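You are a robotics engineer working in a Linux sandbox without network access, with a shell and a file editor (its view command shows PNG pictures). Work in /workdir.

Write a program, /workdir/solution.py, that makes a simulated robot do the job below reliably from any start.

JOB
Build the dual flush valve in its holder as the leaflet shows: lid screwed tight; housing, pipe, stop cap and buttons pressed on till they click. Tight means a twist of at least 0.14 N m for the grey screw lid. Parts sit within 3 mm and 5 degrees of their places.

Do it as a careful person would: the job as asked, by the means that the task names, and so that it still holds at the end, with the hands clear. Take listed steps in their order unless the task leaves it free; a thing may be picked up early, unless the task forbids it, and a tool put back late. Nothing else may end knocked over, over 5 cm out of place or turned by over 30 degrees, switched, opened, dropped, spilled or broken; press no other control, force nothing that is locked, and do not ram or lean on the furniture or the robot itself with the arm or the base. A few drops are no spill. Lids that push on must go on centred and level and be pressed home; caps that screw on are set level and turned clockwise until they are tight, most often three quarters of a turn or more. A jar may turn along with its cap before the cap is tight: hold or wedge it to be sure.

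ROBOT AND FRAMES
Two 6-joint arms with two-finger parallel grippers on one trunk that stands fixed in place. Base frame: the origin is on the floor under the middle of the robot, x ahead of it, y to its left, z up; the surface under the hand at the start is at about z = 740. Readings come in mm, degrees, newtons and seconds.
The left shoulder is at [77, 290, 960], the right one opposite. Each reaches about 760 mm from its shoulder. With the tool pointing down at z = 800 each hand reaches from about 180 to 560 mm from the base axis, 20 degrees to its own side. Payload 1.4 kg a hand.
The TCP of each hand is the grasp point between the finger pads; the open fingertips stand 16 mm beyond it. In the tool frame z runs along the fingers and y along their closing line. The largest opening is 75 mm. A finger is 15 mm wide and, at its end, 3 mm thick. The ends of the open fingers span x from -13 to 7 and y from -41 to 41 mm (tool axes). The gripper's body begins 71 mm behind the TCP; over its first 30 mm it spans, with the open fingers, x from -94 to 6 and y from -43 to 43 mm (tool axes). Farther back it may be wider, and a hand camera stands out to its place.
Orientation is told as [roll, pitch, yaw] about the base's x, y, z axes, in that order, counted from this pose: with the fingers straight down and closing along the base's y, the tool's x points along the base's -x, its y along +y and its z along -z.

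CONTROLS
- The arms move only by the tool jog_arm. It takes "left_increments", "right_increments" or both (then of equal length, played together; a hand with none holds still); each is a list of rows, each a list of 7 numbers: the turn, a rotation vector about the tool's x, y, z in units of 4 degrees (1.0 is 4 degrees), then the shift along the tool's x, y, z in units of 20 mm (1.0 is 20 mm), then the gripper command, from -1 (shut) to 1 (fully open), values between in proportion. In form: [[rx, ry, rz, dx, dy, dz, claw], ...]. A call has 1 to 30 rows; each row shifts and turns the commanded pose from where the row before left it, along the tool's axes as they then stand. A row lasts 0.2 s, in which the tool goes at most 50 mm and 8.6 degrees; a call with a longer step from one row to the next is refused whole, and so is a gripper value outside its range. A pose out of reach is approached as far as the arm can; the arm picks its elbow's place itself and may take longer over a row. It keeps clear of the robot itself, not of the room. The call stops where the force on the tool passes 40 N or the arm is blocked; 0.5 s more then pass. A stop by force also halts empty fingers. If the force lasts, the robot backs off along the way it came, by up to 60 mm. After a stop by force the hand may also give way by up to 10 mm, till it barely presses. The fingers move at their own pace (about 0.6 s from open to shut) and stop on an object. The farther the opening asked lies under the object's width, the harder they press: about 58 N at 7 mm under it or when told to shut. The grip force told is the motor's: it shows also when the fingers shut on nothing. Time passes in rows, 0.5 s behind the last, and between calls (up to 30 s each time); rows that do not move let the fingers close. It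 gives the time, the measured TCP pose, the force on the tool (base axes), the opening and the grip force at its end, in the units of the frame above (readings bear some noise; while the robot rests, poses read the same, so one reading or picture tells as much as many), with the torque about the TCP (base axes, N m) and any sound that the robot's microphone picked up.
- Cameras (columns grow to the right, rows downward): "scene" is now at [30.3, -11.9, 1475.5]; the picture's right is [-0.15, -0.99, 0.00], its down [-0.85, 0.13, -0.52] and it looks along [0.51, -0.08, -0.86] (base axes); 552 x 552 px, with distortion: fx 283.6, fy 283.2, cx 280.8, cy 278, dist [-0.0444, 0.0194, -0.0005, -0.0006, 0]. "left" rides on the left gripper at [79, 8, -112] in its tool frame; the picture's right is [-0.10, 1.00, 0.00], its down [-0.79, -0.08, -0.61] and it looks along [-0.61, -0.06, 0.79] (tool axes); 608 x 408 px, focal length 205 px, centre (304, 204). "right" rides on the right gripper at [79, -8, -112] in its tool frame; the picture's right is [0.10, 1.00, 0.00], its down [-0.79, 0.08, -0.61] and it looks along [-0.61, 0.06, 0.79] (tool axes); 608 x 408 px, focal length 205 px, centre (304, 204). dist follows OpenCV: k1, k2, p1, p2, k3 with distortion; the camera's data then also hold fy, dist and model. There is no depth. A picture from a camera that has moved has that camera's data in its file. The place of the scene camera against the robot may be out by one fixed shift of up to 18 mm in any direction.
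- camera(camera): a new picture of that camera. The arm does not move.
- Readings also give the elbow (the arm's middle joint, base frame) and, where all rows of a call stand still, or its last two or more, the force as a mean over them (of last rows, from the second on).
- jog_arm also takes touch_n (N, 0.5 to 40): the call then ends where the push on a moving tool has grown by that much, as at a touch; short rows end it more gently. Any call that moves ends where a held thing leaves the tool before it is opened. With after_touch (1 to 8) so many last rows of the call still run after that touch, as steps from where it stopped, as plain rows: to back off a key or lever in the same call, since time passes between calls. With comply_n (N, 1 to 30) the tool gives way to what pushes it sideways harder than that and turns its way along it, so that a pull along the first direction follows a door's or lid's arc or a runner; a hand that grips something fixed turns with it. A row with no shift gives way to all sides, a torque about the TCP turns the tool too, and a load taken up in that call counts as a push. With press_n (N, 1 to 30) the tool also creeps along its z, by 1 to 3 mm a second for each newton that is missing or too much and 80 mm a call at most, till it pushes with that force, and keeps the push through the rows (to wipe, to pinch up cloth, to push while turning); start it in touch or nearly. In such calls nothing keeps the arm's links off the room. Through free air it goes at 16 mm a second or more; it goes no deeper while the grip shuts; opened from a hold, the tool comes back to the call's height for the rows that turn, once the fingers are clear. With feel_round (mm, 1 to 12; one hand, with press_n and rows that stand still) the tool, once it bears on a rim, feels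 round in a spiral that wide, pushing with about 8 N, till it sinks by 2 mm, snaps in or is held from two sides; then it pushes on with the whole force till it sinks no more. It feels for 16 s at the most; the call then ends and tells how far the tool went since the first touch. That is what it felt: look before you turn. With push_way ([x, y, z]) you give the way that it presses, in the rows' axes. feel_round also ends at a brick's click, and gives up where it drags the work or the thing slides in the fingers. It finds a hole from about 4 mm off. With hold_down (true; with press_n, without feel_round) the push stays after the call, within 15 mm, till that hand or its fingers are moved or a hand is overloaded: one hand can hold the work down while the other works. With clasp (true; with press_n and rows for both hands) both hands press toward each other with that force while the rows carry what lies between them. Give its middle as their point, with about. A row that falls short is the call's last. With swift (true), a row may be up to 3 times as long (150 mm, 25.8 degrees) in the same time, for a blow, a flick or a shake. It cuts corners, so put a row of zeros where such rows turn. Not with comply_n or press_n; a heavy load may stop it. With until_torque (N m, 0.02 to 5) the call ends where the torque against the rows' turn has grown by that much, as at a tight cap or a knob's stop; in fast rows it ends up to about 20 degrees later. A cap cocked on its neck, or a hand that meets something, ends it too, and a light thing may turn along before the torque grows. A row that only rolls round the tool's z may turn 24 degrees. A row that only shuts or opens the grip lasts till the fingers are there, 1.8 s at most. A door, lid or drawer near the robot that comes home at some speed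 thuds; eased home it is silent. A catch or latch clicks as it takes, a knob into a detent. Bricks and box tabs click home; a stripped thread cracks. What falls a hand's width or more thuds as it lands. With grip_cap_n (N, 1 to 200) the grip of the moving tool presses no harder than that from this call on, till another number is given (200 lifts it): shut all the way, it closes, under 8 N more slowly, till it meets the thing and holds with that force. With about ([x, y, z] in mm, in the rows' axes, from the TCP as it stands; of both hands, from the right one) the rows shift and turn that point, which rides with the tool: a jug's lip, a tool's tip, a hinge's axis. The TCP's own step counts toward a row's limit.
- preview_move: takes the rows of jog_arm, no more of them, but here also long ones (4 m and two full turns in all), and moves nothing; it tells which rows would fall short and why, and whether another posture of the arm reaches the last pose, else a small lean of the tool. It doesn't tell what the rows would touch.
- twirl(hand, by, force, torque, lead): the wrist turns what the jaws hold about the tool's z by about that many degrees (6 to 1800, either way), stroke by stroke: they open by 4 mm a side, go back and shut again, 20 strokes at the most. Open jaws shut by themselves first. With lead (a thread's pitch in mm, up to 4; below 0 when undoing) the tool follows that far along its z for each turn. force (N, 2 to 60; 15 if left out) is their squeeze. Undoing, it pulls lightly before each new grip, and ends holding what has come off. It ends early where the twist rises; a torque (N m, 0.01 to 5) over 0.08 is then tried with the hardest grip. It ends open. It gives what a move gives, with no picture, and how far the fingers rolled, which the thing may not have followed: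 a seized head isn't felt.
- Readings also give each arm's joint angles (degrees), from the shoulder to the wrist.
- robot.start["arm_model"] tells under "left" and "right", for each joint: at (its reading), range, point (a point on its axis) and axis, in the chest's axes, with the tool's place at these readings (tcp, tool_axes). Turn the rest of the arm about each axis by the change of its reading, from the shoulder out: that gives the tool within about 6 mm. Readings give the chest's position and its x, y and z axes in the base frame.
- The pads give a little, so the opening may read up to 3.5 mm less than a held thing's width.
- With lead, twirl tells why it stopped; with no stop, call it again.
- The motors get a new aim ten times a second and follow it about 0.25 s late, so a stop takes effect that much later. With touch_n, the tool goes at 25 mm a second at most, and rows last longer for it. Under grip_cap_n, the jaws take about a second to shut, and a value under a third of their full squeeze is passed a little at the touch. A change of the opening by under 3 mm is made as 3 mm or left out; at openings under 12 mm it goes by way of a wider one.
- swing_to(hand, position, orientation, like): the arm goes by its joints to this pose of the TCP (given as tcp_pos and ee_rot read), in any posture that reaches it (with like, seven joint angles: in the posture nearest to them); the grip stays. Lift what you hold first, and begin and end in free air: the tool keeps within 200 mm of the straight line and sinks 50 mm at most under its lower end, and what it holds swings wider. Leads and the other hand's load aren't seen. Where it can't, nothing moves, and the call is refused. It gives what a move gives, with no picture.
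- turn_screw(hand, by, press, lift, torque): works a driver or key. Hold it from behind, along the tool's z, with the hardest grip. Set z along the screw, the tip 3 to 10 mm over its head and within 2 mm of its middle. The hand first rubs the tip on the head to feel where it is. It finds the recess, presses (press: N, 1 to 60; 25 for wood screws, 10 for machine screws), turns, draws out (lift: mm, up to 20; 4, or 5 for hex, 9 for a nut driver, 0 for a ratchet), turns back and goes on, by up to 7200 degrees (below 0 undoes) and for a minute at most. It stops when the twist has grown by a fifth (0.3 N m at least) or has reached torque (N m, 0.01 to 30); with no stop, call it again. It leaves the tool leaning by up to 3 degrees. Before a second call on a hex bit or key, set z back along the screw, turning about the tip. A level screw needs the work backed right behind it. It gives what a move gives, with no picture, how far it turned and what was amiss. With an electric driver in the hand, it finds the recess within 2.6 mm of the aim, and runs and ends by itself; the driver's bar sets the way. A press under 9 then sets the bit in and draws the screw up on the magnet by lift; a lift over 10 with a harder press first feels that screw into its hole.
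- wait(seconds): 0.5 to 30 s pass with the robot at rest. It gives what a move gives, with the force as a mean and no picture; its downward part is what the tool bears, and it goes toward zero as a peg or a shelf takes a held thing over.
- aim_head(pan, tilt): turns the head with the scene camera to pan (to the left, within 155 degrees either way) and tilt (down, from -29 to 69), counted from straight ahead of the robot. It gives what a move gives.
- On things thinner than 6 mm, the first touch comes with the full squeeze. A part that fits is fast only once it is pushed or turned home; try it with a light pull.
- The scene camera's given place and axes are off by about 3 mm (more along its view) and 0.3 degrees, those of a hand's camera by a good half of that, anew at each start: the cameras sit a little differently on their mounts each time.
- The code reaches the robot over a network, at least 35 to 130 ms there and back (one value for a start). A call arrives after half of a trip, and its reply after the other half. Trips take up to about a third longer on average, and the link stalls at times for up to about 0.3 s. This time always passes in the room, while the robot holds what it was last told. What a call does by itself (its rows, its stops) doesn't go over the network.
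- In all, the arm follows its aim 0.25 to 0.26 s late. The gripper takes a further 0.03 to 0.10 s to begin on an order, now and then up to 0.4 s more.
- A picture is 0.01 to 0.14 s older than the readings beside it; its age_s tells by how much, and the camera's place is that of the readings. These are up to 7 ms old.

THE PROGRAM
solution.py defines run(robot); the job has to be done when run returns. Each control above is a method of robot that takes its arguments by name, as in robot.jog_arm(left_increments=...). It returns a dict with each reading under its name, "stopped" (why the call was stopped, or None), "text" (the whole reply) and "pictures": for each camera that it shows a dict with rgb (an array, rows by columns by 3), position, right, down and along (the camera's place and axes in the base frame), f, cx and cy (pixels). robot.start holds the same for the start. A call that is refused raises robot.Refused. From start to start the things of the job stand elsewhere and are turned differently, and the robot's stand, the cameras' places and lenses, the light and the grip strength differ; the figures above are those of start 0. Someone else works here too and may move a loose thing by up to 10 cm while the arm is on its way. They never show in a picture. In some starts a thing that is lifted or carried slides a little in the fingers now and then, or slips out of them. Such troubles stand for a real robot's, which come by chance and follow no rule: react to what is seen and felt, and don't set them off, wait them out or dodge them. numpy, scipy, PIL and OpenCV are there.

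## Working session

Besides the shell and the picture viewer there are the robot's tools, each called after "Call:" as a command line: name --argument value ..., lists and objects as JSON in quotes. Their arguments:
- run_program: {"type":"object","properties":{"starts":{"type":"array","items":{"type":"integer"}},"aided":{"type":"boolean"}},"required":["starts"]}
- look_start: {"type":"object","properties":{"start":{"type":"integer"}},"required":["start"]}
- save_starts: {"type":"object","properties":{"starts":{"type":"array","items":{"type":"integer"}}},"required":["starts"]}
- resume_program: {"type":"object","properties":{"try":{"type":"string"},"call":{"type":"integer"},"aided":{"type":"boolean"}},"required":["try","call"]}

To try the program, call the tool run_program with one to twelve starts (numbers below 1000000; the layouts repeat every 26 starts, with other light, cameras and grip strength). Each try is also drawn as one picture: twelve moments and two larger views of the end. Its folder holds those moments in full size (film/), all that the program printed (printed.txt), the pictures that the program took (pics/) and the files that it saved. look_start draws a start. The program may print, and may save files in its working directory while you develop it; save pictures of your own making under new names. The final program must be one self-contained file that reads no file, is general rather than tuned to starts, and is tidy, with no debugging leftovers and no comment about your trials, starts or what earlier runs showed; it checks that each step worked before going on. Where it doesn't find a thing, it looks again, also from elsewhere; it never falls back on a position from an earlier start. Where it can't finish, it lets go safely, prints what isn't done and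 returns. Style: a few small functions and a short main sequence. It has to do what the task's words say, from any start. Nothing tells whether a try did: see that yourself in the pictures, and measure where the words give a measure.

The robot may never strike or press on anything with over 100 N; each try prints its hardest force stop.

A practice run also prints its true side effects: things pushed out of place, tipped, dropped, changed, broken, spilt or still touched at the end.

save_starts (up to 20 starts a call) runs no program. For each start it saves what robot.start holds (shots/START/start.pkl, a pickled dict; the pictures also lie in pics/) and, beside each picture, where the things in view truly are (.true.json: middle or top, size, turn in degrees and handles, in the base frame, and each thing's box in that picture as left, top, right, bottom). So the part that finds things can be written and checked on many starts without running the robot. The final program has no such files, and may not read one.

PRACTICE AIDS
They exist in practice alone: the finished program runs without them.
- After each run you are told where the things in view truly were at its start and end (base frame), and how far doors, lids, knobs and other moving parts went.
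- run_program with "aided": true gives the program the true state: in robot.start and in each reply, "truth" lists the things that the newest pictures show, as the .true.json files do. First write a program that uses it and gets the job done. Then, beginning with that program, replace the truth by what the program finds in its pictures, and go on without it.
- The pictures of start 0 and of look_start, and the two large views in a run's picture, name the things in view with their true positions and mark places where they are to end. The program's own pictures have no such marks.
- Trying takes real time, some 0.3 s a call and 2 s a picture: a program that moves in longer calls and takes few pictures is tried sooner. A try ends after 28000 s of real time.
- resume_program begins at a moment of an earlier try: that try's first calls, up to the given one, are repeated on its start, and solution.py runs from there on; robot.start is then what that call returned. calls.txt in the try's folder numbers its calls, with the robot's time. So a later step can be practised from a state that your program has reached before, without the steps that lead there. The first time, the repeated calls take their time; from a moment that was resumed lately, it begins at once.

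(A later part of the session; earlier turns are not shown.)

```bash
cd /workdir && cat src/h_paths.py src/i_plans.py
```

```text
# ---------------------------------------------------------------- room to move

def bench(world):
    """The holder's pose, turned so that its y points away from the robot."""
    T = world.bodies[HOLDER].T
    return T @ at(yaw=180 * (T[0, 1] < 0))


def leaflet_cloud(world):
    """A slope behind the holder that covers the leaning leaflet, except where the table is seen to be bare."""
    x, z = np.meshgrid(np.arange(-290.0, 320, 12), np.arange(0.0, 280, 12))
    cloud = apply(bench(world), stack(x, 175 + 0.55 * z, z).reshape(-1, 3))
    unknown = np.all([world.bare < 0.5] + [length(GRID - body.centre) > body.shape.reach + 25
                                           for body in world.known()], axis=0)
    covered = cv2.dilate(cv2.erode(np.float32(unknown), np.ones((13, 13))), np.ones((17, 17)))
    return cloud[sample(1 - covered, (cloud - GRID[0, 0])[:, 1::-1] / 5) < 0.5]


class Room:
    """Everything that a moving arm has to keep clear of."""

    def __init__(self, world, *but):
        clouds = [apply(body.T, body.shape.cloud) for body in world.known() if body not in but and not body.arm]
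        if world.bodies[HOLDER].known:
            clouds.append(leaflet_cloud(world))
        self.points = np.vstack(clouds + [world.peg_board, np.zeros((1, 3))])
        self.tree = cKDTree(self.points)

    def nearest(self, points):
        return self.tree.query(points, distance_upper_bound=100)[0].clip(0, 100)

    def for_hand(self, arm, tools, gap):
        """How far the hand is from the nearest thing on the table, for each pose."""
        corners = apply(tools, hand_corners(gap))
        low, high = corners.min(1) - 25, corners.max(1) + 25
        points = self.points[((self.points > low.min(0)) & (self.points < high.max(0))).all(1)]
        which, point = np.nonzero(((points > low[:, None]) & (points < high[:, None])).all(2))
        local = np.einsum('ni,nij->nj', points[point] - tools[which, :3, 3], tools[which, :3, :3])
        clear = np.full(len(tools), 25.0)
        np.minimum.at(clear, which, hand_distance(local, gap, arm.side))
        return clear

    def for_arm(self, arm, q, gap):
        """The same for the forearm and the wrist, and between the hand and the robot's trunk."""
        _, _, elbow, wrist, knuckle, _, tool = (arm.foot.local @ T for T in joint_frames(q))
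        line = np.linspace(elbow[:, :3, 3], wrist[:, :3, 3], 5, axis=1)
        spots = np.concatenate([line, apply(knuckle, np.array([(0.0, 0, 0), (65, 0, 0)]))], 1)
        corners = apply(tool, hand_corners(gap))
        trunk = np.maximum(corners[..., 0] - 125, np.maximum(np.abs(corners[..., 1]) - 380, 880 - corners[..., 2]))
        return np.minimum(self.nearest(spots).min(1) - 45, trunk.min(1))

    def clearance(self, arm, q):
        """Least room about the arm and its load, for each set of joint angles."""
        tools, gap = arm.tool_at(q), max(arm.gap, arm.opening)
        clear = [self.for_hand(arm, tools, gap), self.for_arm(arm, q, gap), hand_height(tools, gap)]
        if arm.load:
            points = apply(tools @ arm.load.local, arm.load.shape.cloud[:100])
            clear += [self.nearest(points).min(1) - 3, points[..., 2].min(1) - TABLE]
        return np.min(clear, axis=0)


def hand_height(tools, gap):
    return apply(tools, hand_corners(gap))[..., 2].min(-1) - TABLE


def raised(q):
    """The same posture lifted by ever more, from the shoulder alone or drawn in as well."""
    lifts = [(0, 0, 0)] + [(-lift, 0, 0) for lift in (7, 15, 25, 38)] + [(-1.6 * lift, lift, 0) for lift in (9, 18, 30)]
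    return [(q + np.r_[0, lift, 0, 0]).clip(LOWEST, HIGHEST) for lift in lifts]


def route(world, arm, goal):
    """Joint angles on a way to the goal that keeps clear of everything, lifting no more than is needed."""
    room, start = Room(world), arm.q
    ends = arm.tool_at(np.array([start, goal]))[:, :3, 3]
    allowed = room.clearance(arm, np.array([start, goal])) - 2

    def shortfall(a, b):
        q = joint_line(a, b, 20)
        away = length(arm.tool_at(q)[:, None, :3, 3] - ends)
        return max(0, (np.minimum(24, (allowed + 0.25 * away).min(1)) - room.clearance(arm, q)).max())

    ups = [(shortfall(start, q), i, q) for i, q in enumerate(raised(start))]
    downs = [(shortfall(goal, q), i, q) for i, q in enumerate(raised(goal))]
    best = (np.inf, None)
    for up, down in sorted(((u, d) for u in ups for d in downs),
                           key=lambda ud: abs(ud[0][2] - start).sum() + abs(ud[1][2] - goal).sum()):
        if max(up[0], down[0]) < best[0]:
            best = min(best, (max(up[0], down[0], shortfall(up[2], down[2])), [start, up[2], down[2], goal]),
                       key=lambda item: item[0])
    if best[0] > 12:
        raise Trouble('there is no clear way for the arm')
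    legs = [joint_line(a, b, 32) for a, b in zip(best[1], best[1][1:]) if np.any(a != b)]
    return np.vstack([np.vstack([leg, leg[-1]]) for leg in legs] or [goal])


def park(world, arm):
    """Folds the arm away to its own side."""
    folded = np.array([50 * arm.side, -5, 98, 72, 0, 0])
    if np.abs(arm.q - folded).max() > 6:
        arm.follow(route(world, arm, folded), rest=0)


def travel(world, arm, q):
    for other in world.arms:
        if other is not arm:
            park(world, other)
    arm.follow(route(world, arm, q), rest=2)


def view(world, target, distance, arms=None, turn=0):
    """Brings a hand camera to where it sees the target, as steeply as may be. Returns that arm, or None."""
    grids = np.meshgrid(np.arange(-90, 91, 15), np.arange(-10, 51, 5), (1, 1.2, 1.4), (-0.25, 0.05))
    offset, tilt, far, aside = (grid.ravel() for grid in grids)
    cost = np.abs(tilt + 8) + 70 * far + 0.3 * np.abs(offset - turn) + 50 * aside
    back = distance * far[:, None] * unit(stack(aside, 0, 1))
    room, choices = Room(world), []
    for arm in arms or world.arms:
        tools = at(*target, heading(target - arm.foot.local[:3, 3]) + offset) @ pitched(180 - tilt)
        q = arm.joints_for(tools @ pose(shift=-arm.mount.local[:3, 3] - back))
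        choices += [(cost[i] + 0.1 * abs(q[i, 0]), arm, q[i]) for i in np.flatnonzero(leeway(q) > 4)]
    for _, arm, q in sorted(choices, key=lambda choice: choice[0]):
        if room.clearance(arm, q[None])[0] > 24:
            travel(world, arm, q)
            return arm
    return None


def find_holder(world):
    holder = world.bodies[HOLDER]
    for arm in world.arms:
        world.look(arm, [holder])
    for y in (0, -200, 200, -100, 100, -300, 300):
        arm = holder.score < 0.8 and view(world, np.array([440.0, y, TABLE]), 300)
        if arm:
            world.look(arm, [holder])
    if not holder.known:
        raise Trouble('the holder was not found')


def survey(world, wanted=None, turn=0):
    """Looks the table over for all parts that are not yet surely found, or until the wanted one is."""
    spots = apply(bench(world), np.array([(x, y, 0.0) for x in (250, 80, -80, -250) for y in (-130, 70)]))
    for spot in spots:
        arm = not (wanted and wanted.known) and view(world, spot, 290, turn=turn)
        if arm:
            world.look(arm, [body for body in world.bodies.values() if body.score < 0.9 and not body.mounted])
    washer, pipe = world.bodies[WASHER], world.bodies[PIPE]
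    if washer.known and pipe.known and not len(world.peg_board):
        world.peg_board = apply(at(*washer.centre[:2], TABLE, heading(pipe.centre - washer.centre)), PEG_BOARD.cloud)


def locate(world, body):
    """Looks for a part from several sides, first where it was last seen and then all over the table."""
    for turn in (0, 60, -60) if body.last_seen is not None else ():
        arm = not body.known and view(world, np.r_[body.last_seen[:2], TABLE], 270, turn=turn)
        if arm:
            world.look(arm, [body])
    for turn in (45, -45):
        survey(world, body, turn)
    if not body.known:
        raise Trouble(f'the {body.part.name} was not found')
# ---------------------------------------------------------------- choosing grasps

YAWS = np.arange(0, 360, 15)
DETOUR = 6.0  # the cost of setting a part down to take it anew


@dataclass
class Grasp:
    arm: Arm
    T: np.ndarray  # the tool's pose in the part's frame
    width: float


def crowding(clearance):
    return np.where(clearance > -1.5, 16 * np.exp(-clearance.clip(-2) / 2.2), np.inf)


def slant(tools):
    """How far the fingers are from pointing straight down."""
    return 180 - tilt_of(tools)


@lru_cache(maxsize=None)
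def grasps(part, lying=False):
    """For each grip, its tool poses in the part's frame by yaw and tilt, and what each costs."""
    tilts = np.arange(-142.5, 143, 7.5) if lying else np.r_[-45:40:7.5, 42:61:3]
    lean = pitched(180 - tilts) @ pose(shift=-PAD)
    lean = at(z=(-apply(lean, FINGERTIP)[..., 2].min(1)).clip(6, 9)) @ lean
    poses = np.array([at(grip.x, 0, grip.z, YAWS)[:, None] @ lean for grip in part.grips])
    costs = np.array([np.where(np.isin(YAWS, grip.yaws or YAWS), grip.cost, np.inf) for grip in part.grips])
    costs = costs[..., None] + 0 * tilts
    for grip, tools, cost in zip(part.grips, poses, costs):
        for rise in (0, 15, 30):
            points = apply(inv(at(z=rise) @ tools), part.shape.cloud[:400])
            cost += crowding(hand_distance(points, grip.width + 14, 0).min(-1)) / 3
    return poses, costs


def strain(arm, tools, gap, rise, room):
    """How awkward it is to come down by `rise` to each tool pose; infinite where it can't be done."""
    flat = tools.reshape(-1, 4, 4)
    cost = np.full(len(flat), np.inf)
    ok = np.flatnonzero((slant(flat) < 66) & (hand_height(flat, gap) > 0.5))
    ok = ok[leeway(arm.joints_for(flat[ok])) > 1.5]
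    free = np.minimum(leeway(arm.joints_for(flat[ok])), leeway(arm.joints_for(at(z=rise) @ flat[ok])) + 1)
    ok, free = ok[free > 1.5], free[free > 1.5]
    if len(ok):
        stages = [at(z=z) @ flat[ok] for z in np.linspace(0, rise, int(rise / 20) + 2)]
        clear = [room.for_hand(arm, stage, gap) for stage in stages]
        clear += [room.for_arm(arm, arm.joints_for(stages[0]), gap), apply(flat[ok], CAMERA_BODY)[:, 2] - TABLE - 20]
        cost[ok] = 8 / free + (slant(flat[ok]) / 45) ** 2 + (flat[ok, 2, 1] / 0.3) ** 2 + crowding(np.min(clear, axis=0))
    return cost.reshape(tools.shape[:-2])


def home(world, part):
    return world.bodies[part.base].T @ part.place


def home_yaws(part):
    return YAWS[YAWS % (part.symmetry or 15) == 0]


def blindness(world, arm, tools, target, but):
    """The cost of each tool pose from which something hides the target from the hand's camera."""
    eyes = apply(tools, arm.mount.local[:3, 3]).reshape(-1, 3)
    hidden = [body.shape.hides(apply(inv(body.T), eyes), apply(inv(body.T), target))
              for body in world.known() if body is not but]
    return 5 * np.any(hidden, axis=0).reshape(tools.shape[:-2])


def mounting(world, arm, part, tools, width):
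    """The cost of mounting the part with each tool pose, and the height over its place at which to let go."""
    body, heights = world.bodies[part], np.array(part.release)
    room = Room(world, body)
    costs = np.array([strain(arm, at(z=z) @ tools, width + 8, part.entry + 22 - z, room) + z / 15 for z in heights])
    blind = blindness(world, arm, at(z=part.snug + 5) @ tools, apply(home(world, part), UP * (part.snug + 2)), body)
    return costs.min(0) + blind + (slant(tools) / (20 if part.clicks else 40)) ** 2, heights[costs.argmin(0)]


def free_rests(world, body, T):
    """The part as it rests at T, turned every way, at places on the bare table with room all round."""
    room = cv2.distanceTransform(np.uint8(world.bare > 0.5), cv2.DIST_L2, 5) * 5
    need = 45 if tilt_of(T) < 45 else 15 + body.shape.reach
    spots = GRID[::3, ::3][room[::3, ::3] > need]
    clear = Room(world, body).nearest(spots + 15 * UP)
    spots, clear = spots[clear > need + 10], clear[clear > need + 10]
    reach = np.min([length((spots - arm.foot.local[:3, 3])[:, :2]) for arm in world.arms], axis=0)
    merit = clear.clip(0, 90) - 0.3 * np.abs(reach - 420) - 0.1 * length(spots - world.bodies[HOLDER].T[:3, 3])
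    chosen = []
    for spot in spots[np.argsort(-merit)]:
        if len(chosen) < 8 and all(length(spot - other) > 80 for other in chosen):
            chosen.append(spot)
    T = at(*-apply(T, body.shape.middle)[:2]) @ T
    return np.array([at(x, y, 0, YAWS) @ T for x, y, _ in chosen]).reshape(-1, 4, 4)


def plan(world, body):
    """The grasp for the part's next move, and the pose to set it down at if it can't go home at once."""
    part, room = body.part, Room(world)
    poses, costs = grasps(part, tilt_of(body.T) > 45)

    def table(rate):
        """Costs by arm, grip, yaw and tilt."""
        return np.array([[rate(arm, tools, grip.width) for grip, tools in zip(part.grips, poses)]
                         for arm in world.arms]) + costs

    take = table(lambda arm, tools, width: strain(arm, body.T @ tools, min(width + 16, WIDEST), 36, room)
                 + blindness(world, arm, body.T @ tools, body.centre, body))
    give = table(lambda arm, tools, width: mounting(world, arm, part, home(world, part) @ tools, width)[0])
    give = np.min([np.roll(give, -yaw // 15, axis=2) for yaw in home_yaws(part)], axis=0)
    total, rest = take + give, None
    if total.min() > 2 * DETOUR:
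        total, rest = by_detour(world, body, table, take, give)
    if np.isinf(total.min()):
        raise Trouble(f'no arm can bring the {part.name} to its place')
    arm, grip, yaw, tilt = np.unravel_index(total.argmin(), total.shape)
    return Grasp(world.arms[arm], poses[grip, yaw, tilt], part.grips[grip].width), rest


def by_detour(world, body, table, take, give):
    """The cost of each first grasp if the part may be set down on its way, and the best first resting pose."""
    room, rests = Room(world, body), free_rests(world, body, resting(body.part, 0))

    def stop(rest):
        return table(lambda arm, tools, width: strain(arm, rest @ tools, min(width + 16, WIDEST), 36, room))

    stops = [np.roll(first, -turn, axis=2) for first in map(stop, rests[::len(YAWS)]) for turn in range(len(YAWS))]
    if tilt_of(body.T) > 45:
        lying = free_rests(world, body, body.T)[::2]
        rests, stops = np.vstack([rests, lying]), stops + [stop(rest) for rest in lying]
    if not stops:
        return take + give, None
    stops, onward = np.reshape(stops, (len(rests), -1)), give.ravel()
    for _ in range(3):
        through = stops + (stops + onward).min(1, keepdims=True) + DETOUR
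        onward = np.minimum(give.ravel(), through.min(0))
    best = np.argmin(take.ravel() + onward)
    rest = None if onward[best] == give.flat[best] else rests[through[:, best].argmin()]
    return take + onward.reshape(take.shape), rest
```

```bash
cd /workdir && cat src/j_handling.py src/k_job.py; cat dev/trace.py dev/go.py dev/tr.sh dev/st.sh; cat build.py
```

```text
# ---------------------------------------------------------------- picking up and setting down

# How far a part may have moved unseen: degrees about x, y, z, then mm along them.
PUSHED = [0.1, 0.1, 8, 7, 7, 0.1]  # on the table
SLID = [1, 8, 1, 1, 0.2, 6]        # in the fingers
STUCK = [3, 3, 2, 1, 1, 14]        # on its way home


def watch(world, arm, body):
    """Looks, and makes sure that the part is about where it is believed to be."""
    score = world.look(arm, doubts={body: SLID if body.arm else PUSHED})[body]
    if score is not None and score < SEEN:
        if not body.arm:
            body.forget()
        raise Trouble(f'the {body.part.name} is not where it was')


def offset(world, body):
    """Where the part's foot is from its place."""
    return body.T[:3, 3] - home(world, body.part)[:3, 3]


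def headroom(world, body):
    """How far the part has to be lifted to come free."""
    x, y, z = offset(world, body)
    return max(36, body.part.entry + 16 - z) if np.hypot(x, y) < 12 else 36


def grip(world, body, grasp):
    """Comes down on the part from above, correcting the aim by the hand's camera, and takes hold of it."""
    arm = grasp.arm
    arm.opening = min(grasp.width + 16, WIDEST)
    travel(world, arm, arm.joints_for(at(z=36) @ body.T @ grasp.T))
    body.loosen([0.1, 0.1, 2, 1.5, 1.5, 0.1])
    watch(world, arm, body)
    arm.settle(at(z=18) @ body.T @ grasp.T, PAD, (2.5, 3))
    watch(world, arm, body)
    arm.settle(body.T @ grasp.T, PAD, (1.5, 1))
    watch(world, arm, body)
    arm.fingers(0, body.part.squeeze)
    if not (-12 if body.part is WASHER else -5) < arm.gap - grasp.width < 2.5:
        arm.fingers(grasp.width + 16)
        body.forget()
        raise Trouble(f'the fingers missed the {body.part.name}')
    body.last_rest = body.T if tilt_of(body.T) > 45 else resting(body.part, 0)
    body.hand_to(arm)
    arm.load = body
    body.loosen([2, 1, 3, 0.25, 3, 0.25])
    pads = at(*apply(grasp.T, PAD), heading(grasp.T[:3, 1]) - 90)
    world.kalman.expect(body.own() @ Frame(pads, 0), inv(grasp.T) @ pads, [0.6, 99, 99, 99, 0.4, 99])


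def lift(world, body):
    body.arm.slide(at(z=headroom(world, body)) @ body.arm.tool, rest=2)
    body.loosen([0.7, 1, 0.7, 0.1, 0.1, 0.7])
    watch(world, body.arm, body)


def carry(world, body, T):
    travel(world, body.arm, body.arm.joints_for(T @ inv(body.local)))
    body.loosen([0.5, 1, 0.5, 0.1, 0.1, 1.2])


def let_go(arm, opening):
    """Opens the fingers. The robot may change the commanded pose as they open, so it is set anew."""
    arm.load.hand_to(None)
    arm.load = None
    arm.fingers(opening)
    arm.resume()


def set_down(world, body, rest):
    arm = body.arm
    carry(world, body, at(z=36) @ rest)
    world.look(arm, doubts={body: SLID})
    tip = apply(body.local, body.shape.middle)
    arm.settle(at(z=6) @ rest @ inv(body.local), tip, (3, 2))
    arm.land(at(z=-2.5) @ rest @ inv(body.local), tip)
    let_go(arm, arm.gap + 14)
    body.put(at(*(body.centre - apply(rest, body.shape.middle))[:2]) @ rest, [0.3, 0.3, 3, 2, 2, 0.4])
    arm.slide(at(z=36) @ arm.tool, rest=2)


def fetch(world, body):
    """Picks the part up, setting it down and taking it anew until it is held in a way that can bring it home."""
    for _ in range(5):
        grasp, rest = plan(world, body)
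        grip(world, body, grasp)
        lift(world, body)
        if rest is None:
            return
        set_down(world, body, rest)
    raise Trouble(f'the {body.part.name} could not be turned the right way')


# ---------------------------------------------------------------- fitting a part

HOVER = 2.5
SEARCH = [(0, 0), (0, 0), (0.8, 0), (-0.8, 0), (0, 0.7), (0, -0.7), (1.6, 0), (-1.6, 0)]  # aims across the fingers


def press(arm, T, tip, force):
    """Pushes straight down at T, with the force rising and falling again. Returns whether something snapped in."""
    q, push = arm.joints_for(T), arm.thrust(-force * UP, tip)
    rising = np.r_[np.linspace(0, 1, int(force / 2.5) + 2), 1, 1][:, None]
    falling = np.linspace(0.7, 0, len(rising) // 3 + 1)[:, None]
    text = arm.follow([q] * len(rising), push=rising * push)
    arm.send(q + arm.sag + falling * (arm.aim - q - arm.sag), rest=1)
    return 'snap' in text or 'click' in text


def wiggle(arm, T, tip, force, sway):
    """Pushes down at T while pushing sideways, round and round, and twisting to and fro."""
    count = np.arange(26)
    swell = np.interp(count, [0, 18, 23, 25], [0.2, 1, 1, 0])
    forces = stack(sway * swell * np.cos(count), sway * swell * np.sin(count), -force * np.minimum(count / 3, 1))
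    path = turned(T, 3 * swell * np.sin(0.7 * count), apply(T, tip))
    arm.follow(arm.joints_for(path), push=arm.thrust(forces, tip))


class Fitting:
    """Brings a held part to its place, turned in the way that suits the arm best."""

    def __init__(self, world, body):
        self.world, self.body, self.part, self.arm = world, body, body.part, body.arm
        self.base = world.bodies[self.part.base]
        yaws = home_yaws(self.part)
        tools = home(world, self.part) @ at(yaw=yaws) @ inv(body.local)
        costs, heights = mounting(world, self.arm, self.part, tools, self.arm.gap)
        if np.isinf(costs.min()):
            raise Trouble(f'the {self.part.name} is badly held')
        self.yaw, self.release = yaws[costs.argmin()], heights[costs.argmin()]

    def place(self, z):
        return at(z=z) @ home(self.world, self.part) @ at(yaw=self.yaw)

    def over(self, z, aside=np.zeros(3)):
        """The tool's pose with the part this high over its place, and the part's foot in the tool's frame."""
        return at(*aside) @ self.place(z) @ inv(self.body.local), self.body.local[:3, 3]

    def watch(self):
        watch(self.world, self.arm, self.body)

    def tie(self, z, sigmas):
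        """Takes in that the part is known to be this high over its place."""
        place = at(z=z) @ self.part.place @ at(yaw=self.yaw)
        self.world.kalman.expect(self.base.frame().inverse() @ self.body.frame(), place, sigmas)

    def approach(self):
        """Carries the part to just over its last tight fit."""
        part, arm = self.part, self.arm
        carry(self.world, self.body, self.place(part.entry + 22))
        if part is not SEAT:
            self.base.loosen([0.3, 0.3, 3 if part.base is LID else 0.7, 0.2, 0.2, 0.1])
        self.watch()
        if part.entry > part.snug:
            arm.settle(*self.over(part.entry + 6), (2, 3))
            self.watch()
            arm.slide(self.over(part.snug + 16)[0], 5)
        arm.settle(*self.over(part.snug + 7), (2, 2))
        self.watch()

    def hover(self, aside):
        """Comes to rest just over the fit, at a spot from which the shoulder alone lowers the part into it."""
        way = self.arm.rates(self.body.local[:3, 3])[:, 1]
        way = way / way[2]
        for slack in (0.4, 0.5, 0.6):
            self.arm.settle(*self.over(self.part.snug, aside + HOVER * way), (0.3, 1.2), way)
            self.watch()
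            if self.arm.is_at(*self.over(self.part.snug, aside + HOVER * way), (slack, 2), way):
                break

    def has_entered(self):
        """Looks whether the part is in its fit. If it rests on the rim instead, that tells its height."""
        self.world.look(self.arm, doubts={self.body: SLID})
        x, y, z = offset(self.world, self.body)
        if z < max(self.part.snug - 3.3, self.release + 1.9):
            return np.hypot(x, y) < 4
        if z < self.part.snug + 3:
            self.tie(self.part.snug, [99] * 5 + [0.6])
        return False

    def enter(self):
        """Aims by the camera and lowers the part into its fit; where it catches, tries spots round about."""
        arm, snug = self.arm, self.part.snug
        for attempt, (x, y) in enumerate(SEARCH):
            self.hover(arm.pads[:3, :2] @ (x, y))
            arm.dip(self.body.local[:3, 3], offset(self.world, self.body)[2] - snug + 6.5)
            if self.has_entered():
                return
            if attempt % 2:
                wiggle(arm, *self.over(snug - 2), 2, 1.5)
                if self.has_entered():
                    return
        raise Trouble(f'the {self.part.name} does not go on')

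    def drive(self):
        """Slides the part on as far as the fingers can go with it, presses it home and lets go."""
        arm, z = self.arm, self.release
        arm.slide(self.over(z - 1)[0], 4)
        if offset(self.world, self.body)[2] > z + 2.5:
            wiggle(arm, *self.over(z), 3, 2)
        if self.part.clicks:
            if not any(press(arm, *self.over(0), force) for force in (26, 32, 36)):
                raise Trouble(f'the {self.part.name} does not click')
        elif z == self.part.release[0]:
            press(arm, *self.over(z), 5)
        let_go(arm, arm.gap + 10)

    def sits(self, z):
        return length(offset(self.world, self.body) - z * UP) < 2.7

    def leave(self):
        """Backs off and makes sure that the part sits where it should."""
        world, body, arm, z = self.world, self.body, self.arm, self.release * (self.part is LID)
        body.put(self.place(z), [2.5, 2.5, 2, 0.7, 0.7, 2])
        near = world.look(arm, doubts={body: STUCK})[body]
        arm.slide(at(z=self.part.entry + 22 - self.release) @ arm.tool, rest=2)
        far = world.look(arm, doubts={body: STUCK})[body]
        seen = max((score for score in (near, far) if score is not None), default=1) > SEEN
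        if not (self.part.clicks or seen and self.sits(z)):
            if not seen:
                body.forget()
            raise Trouble(f'the {self.part.name} does not sit right')
        self.tie(z, [0.4, 0.4, 99, 0.4, 0.4, 0.3])
        body.mounted = True


class WasherFitting(Fitting):
    """The washer is not round in the grip. Laid off centre on its boss it tips, and then a finger pushes it on."""

    def enter(self):
        self.arm.settle(*self.over(self.release, 3 * self.arm.pads[:3, 1]), (0.7, 0.8))

    def drive(self):
        arm = self.arm
        T, tip = self.over(0, -1.5 * arm.pads[:3, 1])
        T = at(z=self.place(1.6)[2, 3] - apply(T, FINGERTIP)[:, 2].min()) @ T
        let_go(arm, 62)
        arm.settle(T, tip, (0.7, 0.5))
        arm.fingers(43, 2)
        arm.fingers(56)
        arm.resume()

    def sits(self, z):
        return super().sits(z) and tilt_of(inv(self.base.T) @ self.body.T) < 3
# ---------------------------------------------------------------- the lid

TIGHT = 0.17   # N m beyond the twist of the freely turning lid
THREAD = 720   # degrees that the lid takes to run down
STROKE_GAP = 70


def plan_stroke(world, body):
    """The grasp at which a long clockwise stroke about the lid begins, and the stroke's angle."""
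    poses, costs = grasps(LID)
    room, axis = Room(world, body), at(*body.T[:3, 3])
    costs = np.array([strain(arm, axis @ poses[0], STROKE_GAP, 30, room) for arm in world.arms]) + costs
    worst = np.maximum.accumulate([np.roll(costs, count, axis=1) for count in range(8)])
    total = worst[1:] + (20 / np.arange(1, 8)).reshape(-1, 1, 1, 1)
    if np.isinf(total.min()):
        raise Trouble('no arm can turn the lid')
    count, arm, yaw, tilt = np.unravel_index(total.argmin(), total.shape)
    return Grasp(world.arms[arm], poses[0, yaw, tilt], LID.grips[0].width), 15 * (count + 1)


def stroke(arm, path, squeeze):
    """Grips the lid, turns it along the path, lets go and comes back. Returns the twist at the stroke's end."""
    arm.fingers(0, squeeze)
    if abs(arm.gap - LID.grips[0].width) > 3:
        raise Trouble('the fingers missed the lid')
    arm.follow(path[1:], push=arm.thrust(-2 * UP, PAD))
    torque = arm.torque
    arm.fingers(STROKE_GAP)
    arm.resume()
    arm.follow(path[-2::-1])
    return torque


def tighten(world, body):
    """Screws the lid on until two strokes meet a raised twist. The grip is light: the pads slide, no thread strips."""
    grasp, sweep = plan_stroke(world, body)
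    arm = grasp.arm
    arm.opening = STROKE_GAP
    travel(world, arm, arm.joints_for(at(z=30) @ at(*body.T[:3, 3]) @ grasp.T))
    world.look(arm)
    start = at(*body.T[:3, 3]) @ grasp.T
    arm.settle(start, PAD)
    path = arm.joints_for(turned(start, np.arange(0, -sweep - 1, -7.5), body.T[:3, 3]))
    twists = [stroke(arm, path, 12) for _ in range(THREAD // sweep)]
    free = min(np.median(twists[:-1]), 0.2)
    while min(twists[-2:]) < free + TIGHT:
        if len(twists) * sweep > 2 * THREAD:
            raise Trouble('the lid does not get tight')
        twists.append(stroke(arm, path, 12 + max(0, len(twists) * sweep - THREAD - 60) / 25))
    arm.slide(at(z=36) @ arm.tool, rest=2)
    body.put(home(world, LID), [0.5, 0.5, 4, 0.5, 0.5, 2])
    world.look(arm, doubts={body: [1, 1, 15, 1, 1, 4]})
    if length(offset(world, body)) > 2.7:
        raise Trouble('the lid does not sit right')


# ---------------------------------------------------------------- the job

def mount(world, body):
    if not body.known:
        locate(world, body)
    fetch(world, body)
    fitting = (WasherFitting if body.part is WASHER else Fitting)(world, body)
    fitting.approach()
    fitting.enter()
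    fitting.drive()
    fitting.leave()


def back_off(world):
    """Lifts the hands clear of the work and sets down what they still hold."""
    for arm in world.arms:
        body = arm.load
        arm.fingers(*((0, body.part.squeeze) if body else (max(arm.opening, arm.gap + 10),)))
        if body and arm.gap < 4:
            arm.load = None
            body.forget()
        rise = headroom(world, body) if arm.load else 36
        if arm.tool[2, 3] < TABLE + 200:
            arm.slide(at(z=rise) @ arm.tool, rest=2)
        if arm.load:
            rests = free_rests(world, body, body.last_rest)
            costs = strain(arm, at(z=2) @ rests @ inv(body.local), arm.gap + 14, 36, Room(world))
            if np.isinf(costs.min(initial=np.inf)):
                raise Trouble(f'there is no room to set the {body.part.name} down')
            set_down(world, body, rests[costs.argmin()])


def do_step(world, body):
    """Mounts one part, beginning anew after any trouble."""
    for _ in range(6):
        try:
            if not body.mounted:
                mount(world, body)
            if body.part is LID:
                tighten(world, body)
            return
        except Trouble as trouble:
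            print(f'Trying again: {trouble}.')
            back_off(world)
    raise Trouble(f'the {body.part.name} could not be mounted')


def run(robot):
    world, to_do = World(robot), list(STEPS)
    try:
        find_holder(world)
        survey(world)
        while to_do:
            do_step(world, world.bodies[to_do[0]])
            to_do.pop(0)
        for arm in world.arms:
            park(world, arm)
    except (Trouble, robot.Refused) as trouble:
        print(f'Stopped: {trouble}.')
    print('Not done: ' + ', '.join(part.name for part in to_do) if to_do else 'The valve is built.')
import pickle, time, base64, zlib, sys
np.set_printoptions(suppress=True,precision=1,linewidth=200)
NAMES=dict(zip(['valve seat','red seal washer','grey lift tube','blue float','steel ring weight','white valve housing','green float','yellow stop cap','black overflow pipe','grey screw lid','small flush button','large flush button'],STEPS))
PARTS=[HOLDER]+STEPS
TRACE=[]; LOOKS=[]; STATES={}; WORLD=None; TRUTH={}
class Counted:
    def __init__(s,robot): s.r=robot; s.start=robot.start; s.Refused=robot.Refused; s.n=0; s.pics=0
    def __getattr__(s,name):
        def call(**kw):
            s.n+=1; r=getattr(s.r,name)(**kw); s.last=r
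            for t in r.get('truth',[]):
                if t['name'] in NAMES: TRUTH[NAMES[t['name']]]=t
            if name!='camera' and said(r['text']) and said(r['text'])!=['taken']: note('   said',said(r['text']))
            return r
        return call
def said(text): return [l for l in text.split('\n') if l and not l.startswith(('left_','right_','chest','head','time','right joints','left joints'))]
def note(*a): TRACE.append(f'{WORLD.robot.n if WORLD else 0} p{len(LOOKS)} '+' '.join(f'{x:.2f}' if isinstance(x,float) else str(x) for x in a))
_look=World.look
def look(w,arm,seek=(),doubts=None):
    who=sys._getframe(1); body=who.f_locals.get('body') or getattr(who.f_locals.get('self'),'body',None); before=body.T if body and body.known else None
    sc=_look(w,arm,seek,doubts); sc2={b.part:s for b,s in sc.items()}
    ok,jpg=cv2.imencode('.jpg',w.robot.last['pictures'][arm.name]['rgb'][...,::-1],[1,97,cv2.IMWRITE_JPEG_SAMPLING_FACTOR,cv2.IMWRITE_JPEG_SAMPLING_FACTOR_444])
    shot={k:v for k,v in w.robot.last['pictures'][arm.name].items() if k!='rgb'}
    LOOKS.append(dict(jpg=jpg,shot=shot,arm=arm.name,state=state(w,False),scores={p.name:s for p,s in sc2.items()},body=body and body.part.name,truth={p.name:t for p,t in TRUTH.items()},seek=[b.part.name for b in seek]))
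    if body and body.known:
        t=TRUTH.get(body.part); b=w.bodies[body.part.base] if body.part.base else body
        jump=0 if before is None else length(apply(body.T,body.shape.cloud[:30])-apply(before,body.shape.cloud[:30])).max()
        note('   look',body.part.name,sc.get(body),'base',sc.get(b),'gap',round(arm.gap),*(('JUMP',jump) if jump>3 else ()),*(('off',offset(w,body)) if body.part.base and b.known and length(offset(w,body)[:2])<15 else ()),*(('err',body.centre-t['centre'],'true',t['centre'],t['tilt'],t['yaw']) if t else ()))
    return sc
World.look=look
ARM=('q','gap','aim','command','seen_at','opening','way','sag','errors')
def state(w,full=True):
    return dict(cov=w.kalman.cov.copy() if full else None,bare=w.bare.astype(np.float16) if full else None,peg=w.peg_board if full else None,n=w.robot.n,
        arms=[({k:np.copy(getattr(a,k)) if isinstance(getattr(a,k),np.ndarray) else getattr(a,k) for k in ARM},a.foot.local,a.mount.local) for a in w.arms],
        bodies=[(b.local,b.arm and b.arm.name,b.mounted,b.score) for b in w.bodies.values()],seen=[b.last_seen for b in w.bodies.values()])
def restore(w,s):
    if s['cov'] is not None: w.kalman.cov,w.bare,w.peg_board=s['cov'].copy(),s['bare'].astype(np.float32),s['peg']
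    for a,(d,f,m) in zip(w.arms,s['arms']):
        a.__dict__.update(d); a.foot.local=f; a.mount.local=m; a.load=None
    for b,(l,a,m,sc) in zip(w.bodies.values(),s['bodies']):
        b.local,b.mounted,b.score=l,m,sc; b.arm=a and w.arms[a=='right']
        if a: b.arm.load=b
    for b,x in zip(w.bodies.values(),s.get('seen',())): b.last_seen=x
def keep(w,key): STATES[key]=state(w); note('== state',key)
def begin(robot):
    global WORLD
    r=Counted(robot)
    if 'STATE' in globals():
        s=pickle.loads(zlib.decompress(base64.b64decode(STATE))); r.start={**robot.start,'pictures':s['shots']}
        WORLD=World(r); restore(WORLD,s); r.n=s['n']
    else: WORLD=World(r)
    return WORLD
def finish():
    shots={h:{k:v for k,v in WORLD.robot.start['pictures'][h].items() if k!='rgb'} for h in('left','right')}
    for s in STATES.values(): s['shots']=shots
    open('trace.txt','w').write('\n'.join(TRACE)+'\n'); pickle.dump((LOOKS,STATES),open('trace.pkl','wb'))
def _off(arm):
    b=arm.load
    if b and WORLD and b.part.base and WORLD.bodies[b.part.base].known:
        o=offset(WORLD,b)
        if length(o[:2])<15: return o
def traced(owner,name,fmt=None):
    f=owner[name] if isinstance(owner,dict) else getattr(owner,name,None)
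    if f is None: return
    def g(*a,**k):
        inner=sys._getframe(1).f_code.co_name=='settle'; n=WORLD.robot.n if WORLD else 0
        try: r=f(*a,**k)
        except Trouble as e:
            if not getattr(e,'told',0): note('  TROUBLE in',name,e); e.told=1
            raise
        if WORLD and not inner:
            if fmt: note(name,*fmt(r,*a))
            else:
                o=_off(next(x for x in a if isinstance(x,Arm)))
                if o is not None: note(' ',name,o,*([f'x{WORLD.robot.n-n}'] if name=='settle' else [r] if name=='press' else []))
        return r
    if isinstance(owner,dict): owner[name]=g
    else: setattr(owner,name,g)
for _n in ('land','slide','settle','dip'): traced(Arm,_n)
for _n in ('press','wiggle'): traced(globals(),_n)
traced(globals(),'stroke',lambda r,*a:(r,*((TRUTH[LID]['yaw'],TRUTH[LID]['centre']) if LID in TRUTH else ())))
traced(globals(),'plan_stroke',lambda r,*a:(r[0].arm.name,r[1],heading(r[0].T[:3,2]),angle_between(r[0].T[:3,2],-UP)))
traced(globals(),'plan',lambda r,w,b,*a:(b.part.name,r[0].arm.name,'tilt',round(angle_between(r[0].T[:3,2],-UP)),apply(r[0].T,PAD),r[1] is not None and r[1][:2,3]))
_run,_World,_do,_find,_survey,_print=run,World,do_step,find_holder,survey,print
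def print(*a): note('PRINT',*a); _print(WORLD.robot.n,*a)
def do_step(w,body):
    if 'STATE' in globals() and body.mounted: return
    keep(w,body.part.name); return _do(w,body)
def find_holder(w):
    if 'STATE' not in globals(): _find(w)
def survey(w,*a):
    if a or 'STATE' not in globals(): _survey(w,*a)
    if not a: note([(b.part.name[:9],round(float(b.score),2),*([np.round(b.centre-TRUTH[b.part]['centre']).tolist()] if b.known and b.part in TRUTH else [])) for b in w.bodies.values()])
def run(robot):
    global World
    w=begin(robot); t=time.time(); World=lambda r:w
    try: _run(robot)
    finally: finish(); _print(round(time.time()-t),'s',len(LOOKS),'pics',round(time.process_time()),'cpu')
#!/bin/bash
# dev/tr.sh RUN from to [-a]
f=$(ls -d /workdir/runs/$1)/trace.txt
awk -v a=$2 -v b=$3 '$1>=a && $1<=b' $f | sed -e 's/   look/ L/; s/\.0\b//g; s/  */ /g; s/\[ /[/g; s/ \]/]/g; s/\. / /g; s/\.\]/]/g' | cut -c1-${4:-170}
#!/bin/bash
# dev/st.sh RUN : dips and wiggles per part
for d in /workdir/runs/$1_start*; do echo -n "-- ${d##*start}:"; grep -E " (dip|wiggle|press) |== state|stroke " $d/trace.txt | grep -v plan_stroke | sed -e 's/^[0-9]* p[0-9]* *//; s/  */ /g; s/\[ /[/; s/ \]/]/; s/== state \(valve \|seal \|lift \|stop \|overflow \|screw \)\?\([a-z]*\).*/| \2/; s/dip /d/; s/wiggle /w/; s/press .* True/P/; s/press .* False/p/; s/\. / /g; s/\.\]/]/; s/stroke \([-0-9.]*\).*/\1/' | tr '\n' ' ' | cut -c1-${2:-600}; echo; done
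"""python build.py [dev files] [run:key]  ->  solution.py (+ valve.py for imports)"""
import glob,sys,pickle,zlib,base64
def source(): return '\n\n'.join(open(f).read() for f in sorted(glob.glob('/workdir/src/*.py')))
if __name__=='__main__':
    s=source(); open('/workdir/valve.py','w').write(s+'\n\n'+open('/workdir/dev/trace.py').read())
    for f in sys.argv[1:]:
        if ':' in f:
            r,k=f.split(':'); r=sorted(glob.glob(f'/workdir/runs/{r}*'),key=len)[0]; S=pickle.load(open(r+'/trace.pkl','rb'))[1]; st=[v for n,v in S.items() if k in n][-1]
            s+='\nSTATE='+repr(base64.b64encode(zlib.compress(pickle.dumps(st))))+'\n'; print(r,'call',st['n'])
        else: s+='\n\n'+open(f).read()
    open('/workdir/solution.py','w').write(s)
```

```bash
cd /workdir && ls runs | tail -20; cat dev/show.py; echo ------; dev/tr.sh 024_start15 0 60 220
```

```text
015_start0
016_start0
017_start0
018_start0
019_start0
020_start0
021_start0
022_start1
022_start13
022_start15
022_start5
023_start5
024_start1
024_start13
024_start15
024_start17
024_start23
024_start4
024_start5
024_start8
"""python dev/show.py RUN i j k ... [-z]: overlays of a traced try's looks -> v/a.png (-z: zoom on the handled part, -r: raw beside)"""
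import sys,glob; sys.path.insert(0,'/workdir')
from valve import *
import valve
def load(run):
    r=sorted(glob.glob(f'/workdir/runs/{run}*'),key=len)[0]; L,S=pickle.load(open(r+'/trace.pkl','rb'))
    class R: start=pickle.load(open('/workdir/shots/0/start.pkl','rb')); n=0
    return World(R),L,S
def shot_of(l): return {**l['shot'],'rgb':cv2.imdecode(l['jpg'],1)[...,::-1].copy()}
def draw(w,l,k=1.0,zoom=0,raw=False,label=''):
    restore(w,l['state']); a=w.arms[l['arm']=='right']; shot=shot_of(l); pic=Picture(shot,a); cam=a.tool@a.mount.local
    im=cv2.resize(shot['rgb'][...,::-1],None,fx=k,fy=k,interpolation=cv2.INTER_CUBIC)
    for b in [] if raw else w.known():
        e=pic.edges(b.shape,inv(cam)@b.T,w.others([b],cam))
        for u,o in zip(e.pixels,e.outer):
            if o or k>2: cv2.circle(im,tuple(int(x) for x in ((u+.5)*k-.5)*16),8,(0,255,0) if o else (255,0,255),-1,cv2.LINE_AA,4)
        s=l['scores'].get(b.part.name)
        if len(e.pixels) and not zoom: cv2.putText(im,b.part.name.replace('valve ','')[:5]+(' %.2f'%s if s is not None else ''),tuple(int(x*k) for x in e.pixels.max(0)),0,.4,(255,255,255),1,cv2.LINE_AA)
    if zoom:
        b=[b for b in w.known() if b.part.name==l['body']]
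        c=pic.project(apply(inv(cam),b[0].T[:3,3])) if b else np.array([304,180])
        im=cv2.getRectSubPix(im,(zoom,zoom),tuple(float(x) for x in np.clip(c,60,[548,348])*k))
    im=im[::-1,::-1].copy() if zoom else im
    cv2.putText(im,label,(3,14),0,.5,(0,255,255),1,cv2.LINE_AA); return im
def sheet(ims,n,f='/workdir/v/a.png'):
    ims=list(ims); ims+=[ims[0]*0]*(-len(ims)%n); cv2.imwrite(f,np.vstack([np.hstack(ims[i:i+n]) for i in range(0,len(ims),n)]))
if __name__=='__main__':
    w,L,S=load(sys.argv[1]); ids=[j for a in sys.argv[2:] if a[0]!='-' for j in (range(int(a.split('-')[0]),int(a.split('-')[-1])+1))]
    raws=(True,False) if '-r' in sys.argv else (True,) if '-R' in sys.argv else (False,)
    if '-z' in sys.argv: sheet([draw(w,L[i-1],2.6,400,r,str(i)) for i in ids for r in raws],min(4,len(ids)*len(raws)))
    else: sheet([draw(w,L[i-1],1 if len(ids)>2 else 1.5,0,r,str(i)) for i in ids for r in raws],min(3,len(ids)*len(raws)))
------
23 p9 PRINT Stopped: the holder was not found.
23 p9 PRINT Not done: valve seat, seal washer, lift tube, blue float, ring weight, housing, green float, stop cap, overflow pipe, screw lid, small button, large button
```

```bash
cd /workdir && grep -n "state\|PRINT\|TROUBLE" runs/024_start4/trace.txt | cut -c1-170; echo; grep -n "state\|PRINT\|TROUBLE" runs/024_start8/trace.txt | cut -c1-170
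```

```text
2:20 p10 == state valve seat
45:130 p33 == state seal washer
58:152 p40   TROUBLE in land stopped in row 5 (right hand): the held thing left the tool; the commanded pose is now the measured one
59:152 p40 PRINT Trying again: stopped in row 5 (right hand): the held thing left the tool; the commanded pose is now the measured one.
75:183 p41 PRINT Trying again: stopped in row 3 (right hand): the arm was blocked (arm near the robot's body); the commanded pose is now the measured one.
83:189 p42 PRINT Trying again: the seal washer is not where it was.
95:199 p44 PRINT Trying again: the seal washer is not where it was.
104:206 p46 PRINT Trying again: the seal washer is not where it was.
117:218 p49 PRINT Trying again: the seal washer is not where it was.
121:221 p49 PRINT Stopped: the seal washer could not be mounted.
122:221 p49 PRINT Not done: seal washer, lift tube, blue float, ring weight, housing, green float, stop cap, overflow pipe, screw lid, small button, large button

2:40 p17 == state valve seat
19:74 p27 == state seal washer
26:86 p31 PRINT Trying again: stopped in row 6 (right hand): the held thing left the tool; the commanded pose is now the measured one.
27:129 p50 PRINT Trying again: the seal washer was not found.
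28:174 p69 PRINT Trying again: the seal washer was not found.
29:219 p88 PRINT Trying again: the seal washer was not found.
32:239 p96 PRINT Trying again: the seal washer is not where it was.
33:283 p115 PRINT Trying again: the seal washer was not found.
34:286 p115 PRINT Stopped: the seal washer could not be mounted.
35:286 p115 PRINT Not done: seal washer, lift tube, blue float, ring weight, housing, green float, stop cap, overflow pipe, screw lid, small button, large button
```

```bash
cd /workdir && python build.py && python dev/show.py 024_start15 1-9 && dev/tr.sh 024_start4 128 200 190
```

```text
128 p32 L valve seat 0.80 base 0.57 gap 17 off [0.1 0.7 1.4] err [-0.5 -4.8 1.3] true [397, -3, 806] 0 -90.00
130 p33 L valve seat 0.82 base 0.49 gap 17 off [0.2 0.7 1.7] err [-0.5 -4.8 1.6] true [397, -3, 806] 0 -90.00
130 p33 == state seal washer
130 p33 plan seal washer right tilt 7 [0 0 6.3] False
134 p34 L seal washer 0.90 base None gap 59 err [-1.7 -7.7 0.8] true [496, -124, 758] 0 -76.00
136 p35 L seal washer 0.87 base None gap 59 err [-1.9 -7.6 0.8] true [496, -124, 758] 0 -76.00
138 p36 L seal washer 0.82 base None gap 59 err [-2 -7.6 0.8] true [496, -124, 758] 0 -76.00
141 p37 L seal washer None base None gap 41 err [-2.8 -7.1 1.3] true [495, -125, 789] 0 -77.00
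143 p38 L seal washer None base 0.76 gap 41 off [-3.4 4.4 69.4] err [-1 -5.5 1.2] true [394, 5, 848] 1 -62.00
144 p38 settle [1.2 1.1 52.1] x1
145 p39 L seal washer None base 0.76 gap 41 off [1.8 -1.1 51.5] err [-0.8 -5 0.3] true [399, -1, 831] 1 -63.00
146 p39 slide [0.2 0.5 22]
147 p39 settle [-0.3 -0.6 9.8] x1
148 p40 L seal washer None base 0.75 gap 43 off [-0.1 -0.1 9.8] err [-0.8 -5 0.7] true [397, 0, 789] 1 -63.00
151 p40 said ['stopped in row 5 (right hand): the held thing left the tool; the commanded pose is now the measured one']
152 p40 TROUBLE in land stopped in row 5 (right hand): the held thing left the tool; the commanded pose is now the measured one
152 p40 PRINT Trying again: stopped in row 5 (right hand): the held thing left the tool; the commanded pose is now the measured one.
155 p40 slide [-1.1 1.7 61.5]
158 p41 L seal washer None base 0.12 gap 7 err [1.5 -5.4 25.8] true [265, 9, 773] 3 104.00
159 p41 said ["right hand out of reach, approached as far as the arm can: row 3 (row 3: the arm would meet the robot's body; short by 9 mm and 1 degrees)"]
161 p41 said ["right hand out of reach, approached as far as the arm can: row 2 (row 2: the arm would meet the robot's body; short by 22 mm and 2 degrees)"]
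163 p41 said ["right hand out of reach, approached as far as the arm can: row 2 (row 2: the arm would meet the robot's body; short by 26 mm and 3 degrees)"]
165 p41 said ["right hand out of reach, approached as far as the arm can: row 2 (row 2: the arm would meet the robot's body; short by 25 mm and 3 degrees)"]
167 p41 said ["right hand out of reach, approached as far as the arm can: row 2 (row 2: the arm would meet the robot's body; short by 23 mm and 3 degrees)"]
169 p41 said ["right hand out of reach, approached as far as the arm can: row 2 (row 2: the arm would meet the robot's body; short by 24 mm and 3 degrees)"]
171 p41 said ["right hand out of reach, approached as far as the arm can: row 2 (row 2: the arm would meet the robot's body; short by 24 mm and 3 degrees)"]
173 p41 said ["right hand out of reach, approached as far as the arm can: row 2 (row 2: the arm would meet the robot's body; short by 24 mm and 3 degrees)"]
175 p41 said ["right hand out of reach, approached as far as the arm can: row 2 (row 2: the arm would meet the robot's body; short by 23 mm and 3 degrees)"]
177 p41 said ["right hand out of reach, approached as far as the arm can: row 2 (row 2: the arm would meet the robot's body; short by 26 mm and 3 degrees)"]
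181 p41 plan seal washer right tilt 0 [0 0 6.8] False
182 p41 said ['stops so far: 1', "stopped in row 3 (right hand): the arm was blocked (arm near the robot's body); the commanded pose is now the measured one"]
183 p41 said ['stops so far: 1']
183 p41 PRINT Trying again: stopped in row 3 (right hand): the arm was blocked (arm near the robot's body); the commanded pose is now the measured one.
184 p41 said ['stops so far: 1']
185 p41 said ['stops so far: 1']
186 p41 said ['stops so far: 1']
186 p41 plan seal washer right tilt 0 [0 0 6.8] False
187 p41 said ["right hand out of reach, approached as far as the arm can: row 2 (row 2: the arm would meet the robot's body; short by 25 mm and 2 degrees)", 'stops so far: 1']
188 p41 said ['stops so far: 1']
189 p42 L seal washer 0.08 base 0.25 gap 59 err [9.3 -0 -30] true [260, 4, 772] 0 108.00
189 p42 PRINT Trying again: the seal washer is not where it was.
190 p42 said ['stops so far: 1']
191 p42 said ['stops so far: 1']
192 p42 said ["right hand out of reach, approached as far as the arm can: row 1 (row 1: the arm would meet the robot's body; short by 10 mm and 2 degrees)", 'stops so far: 1']
193 p42 said ['stops so far: 1']
194 p42 said ['stops so far: 1']
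195 p42 said ['stops so far: 1']
196 p42 said ['stops so far: 1']
197 p43 L seal washer None base 0.12 gap 47 err [0.8 -5.2 -13.7] true [260, 4, 772] 0 108.00
197 p43 plan seal washer left tilt 7 [0 0 6.3] False
198 p43 said ['stops so far: 1']
199 p44 L seal washer 0.18 base 0.14 gap 59 err [3.8 -4.1 -13.7] true [257, 3, 772] 0 95.00
199 p44 PRINT Trying again: the seal washer is not where it was.
200 p44 said ['stops so far: 1']
```

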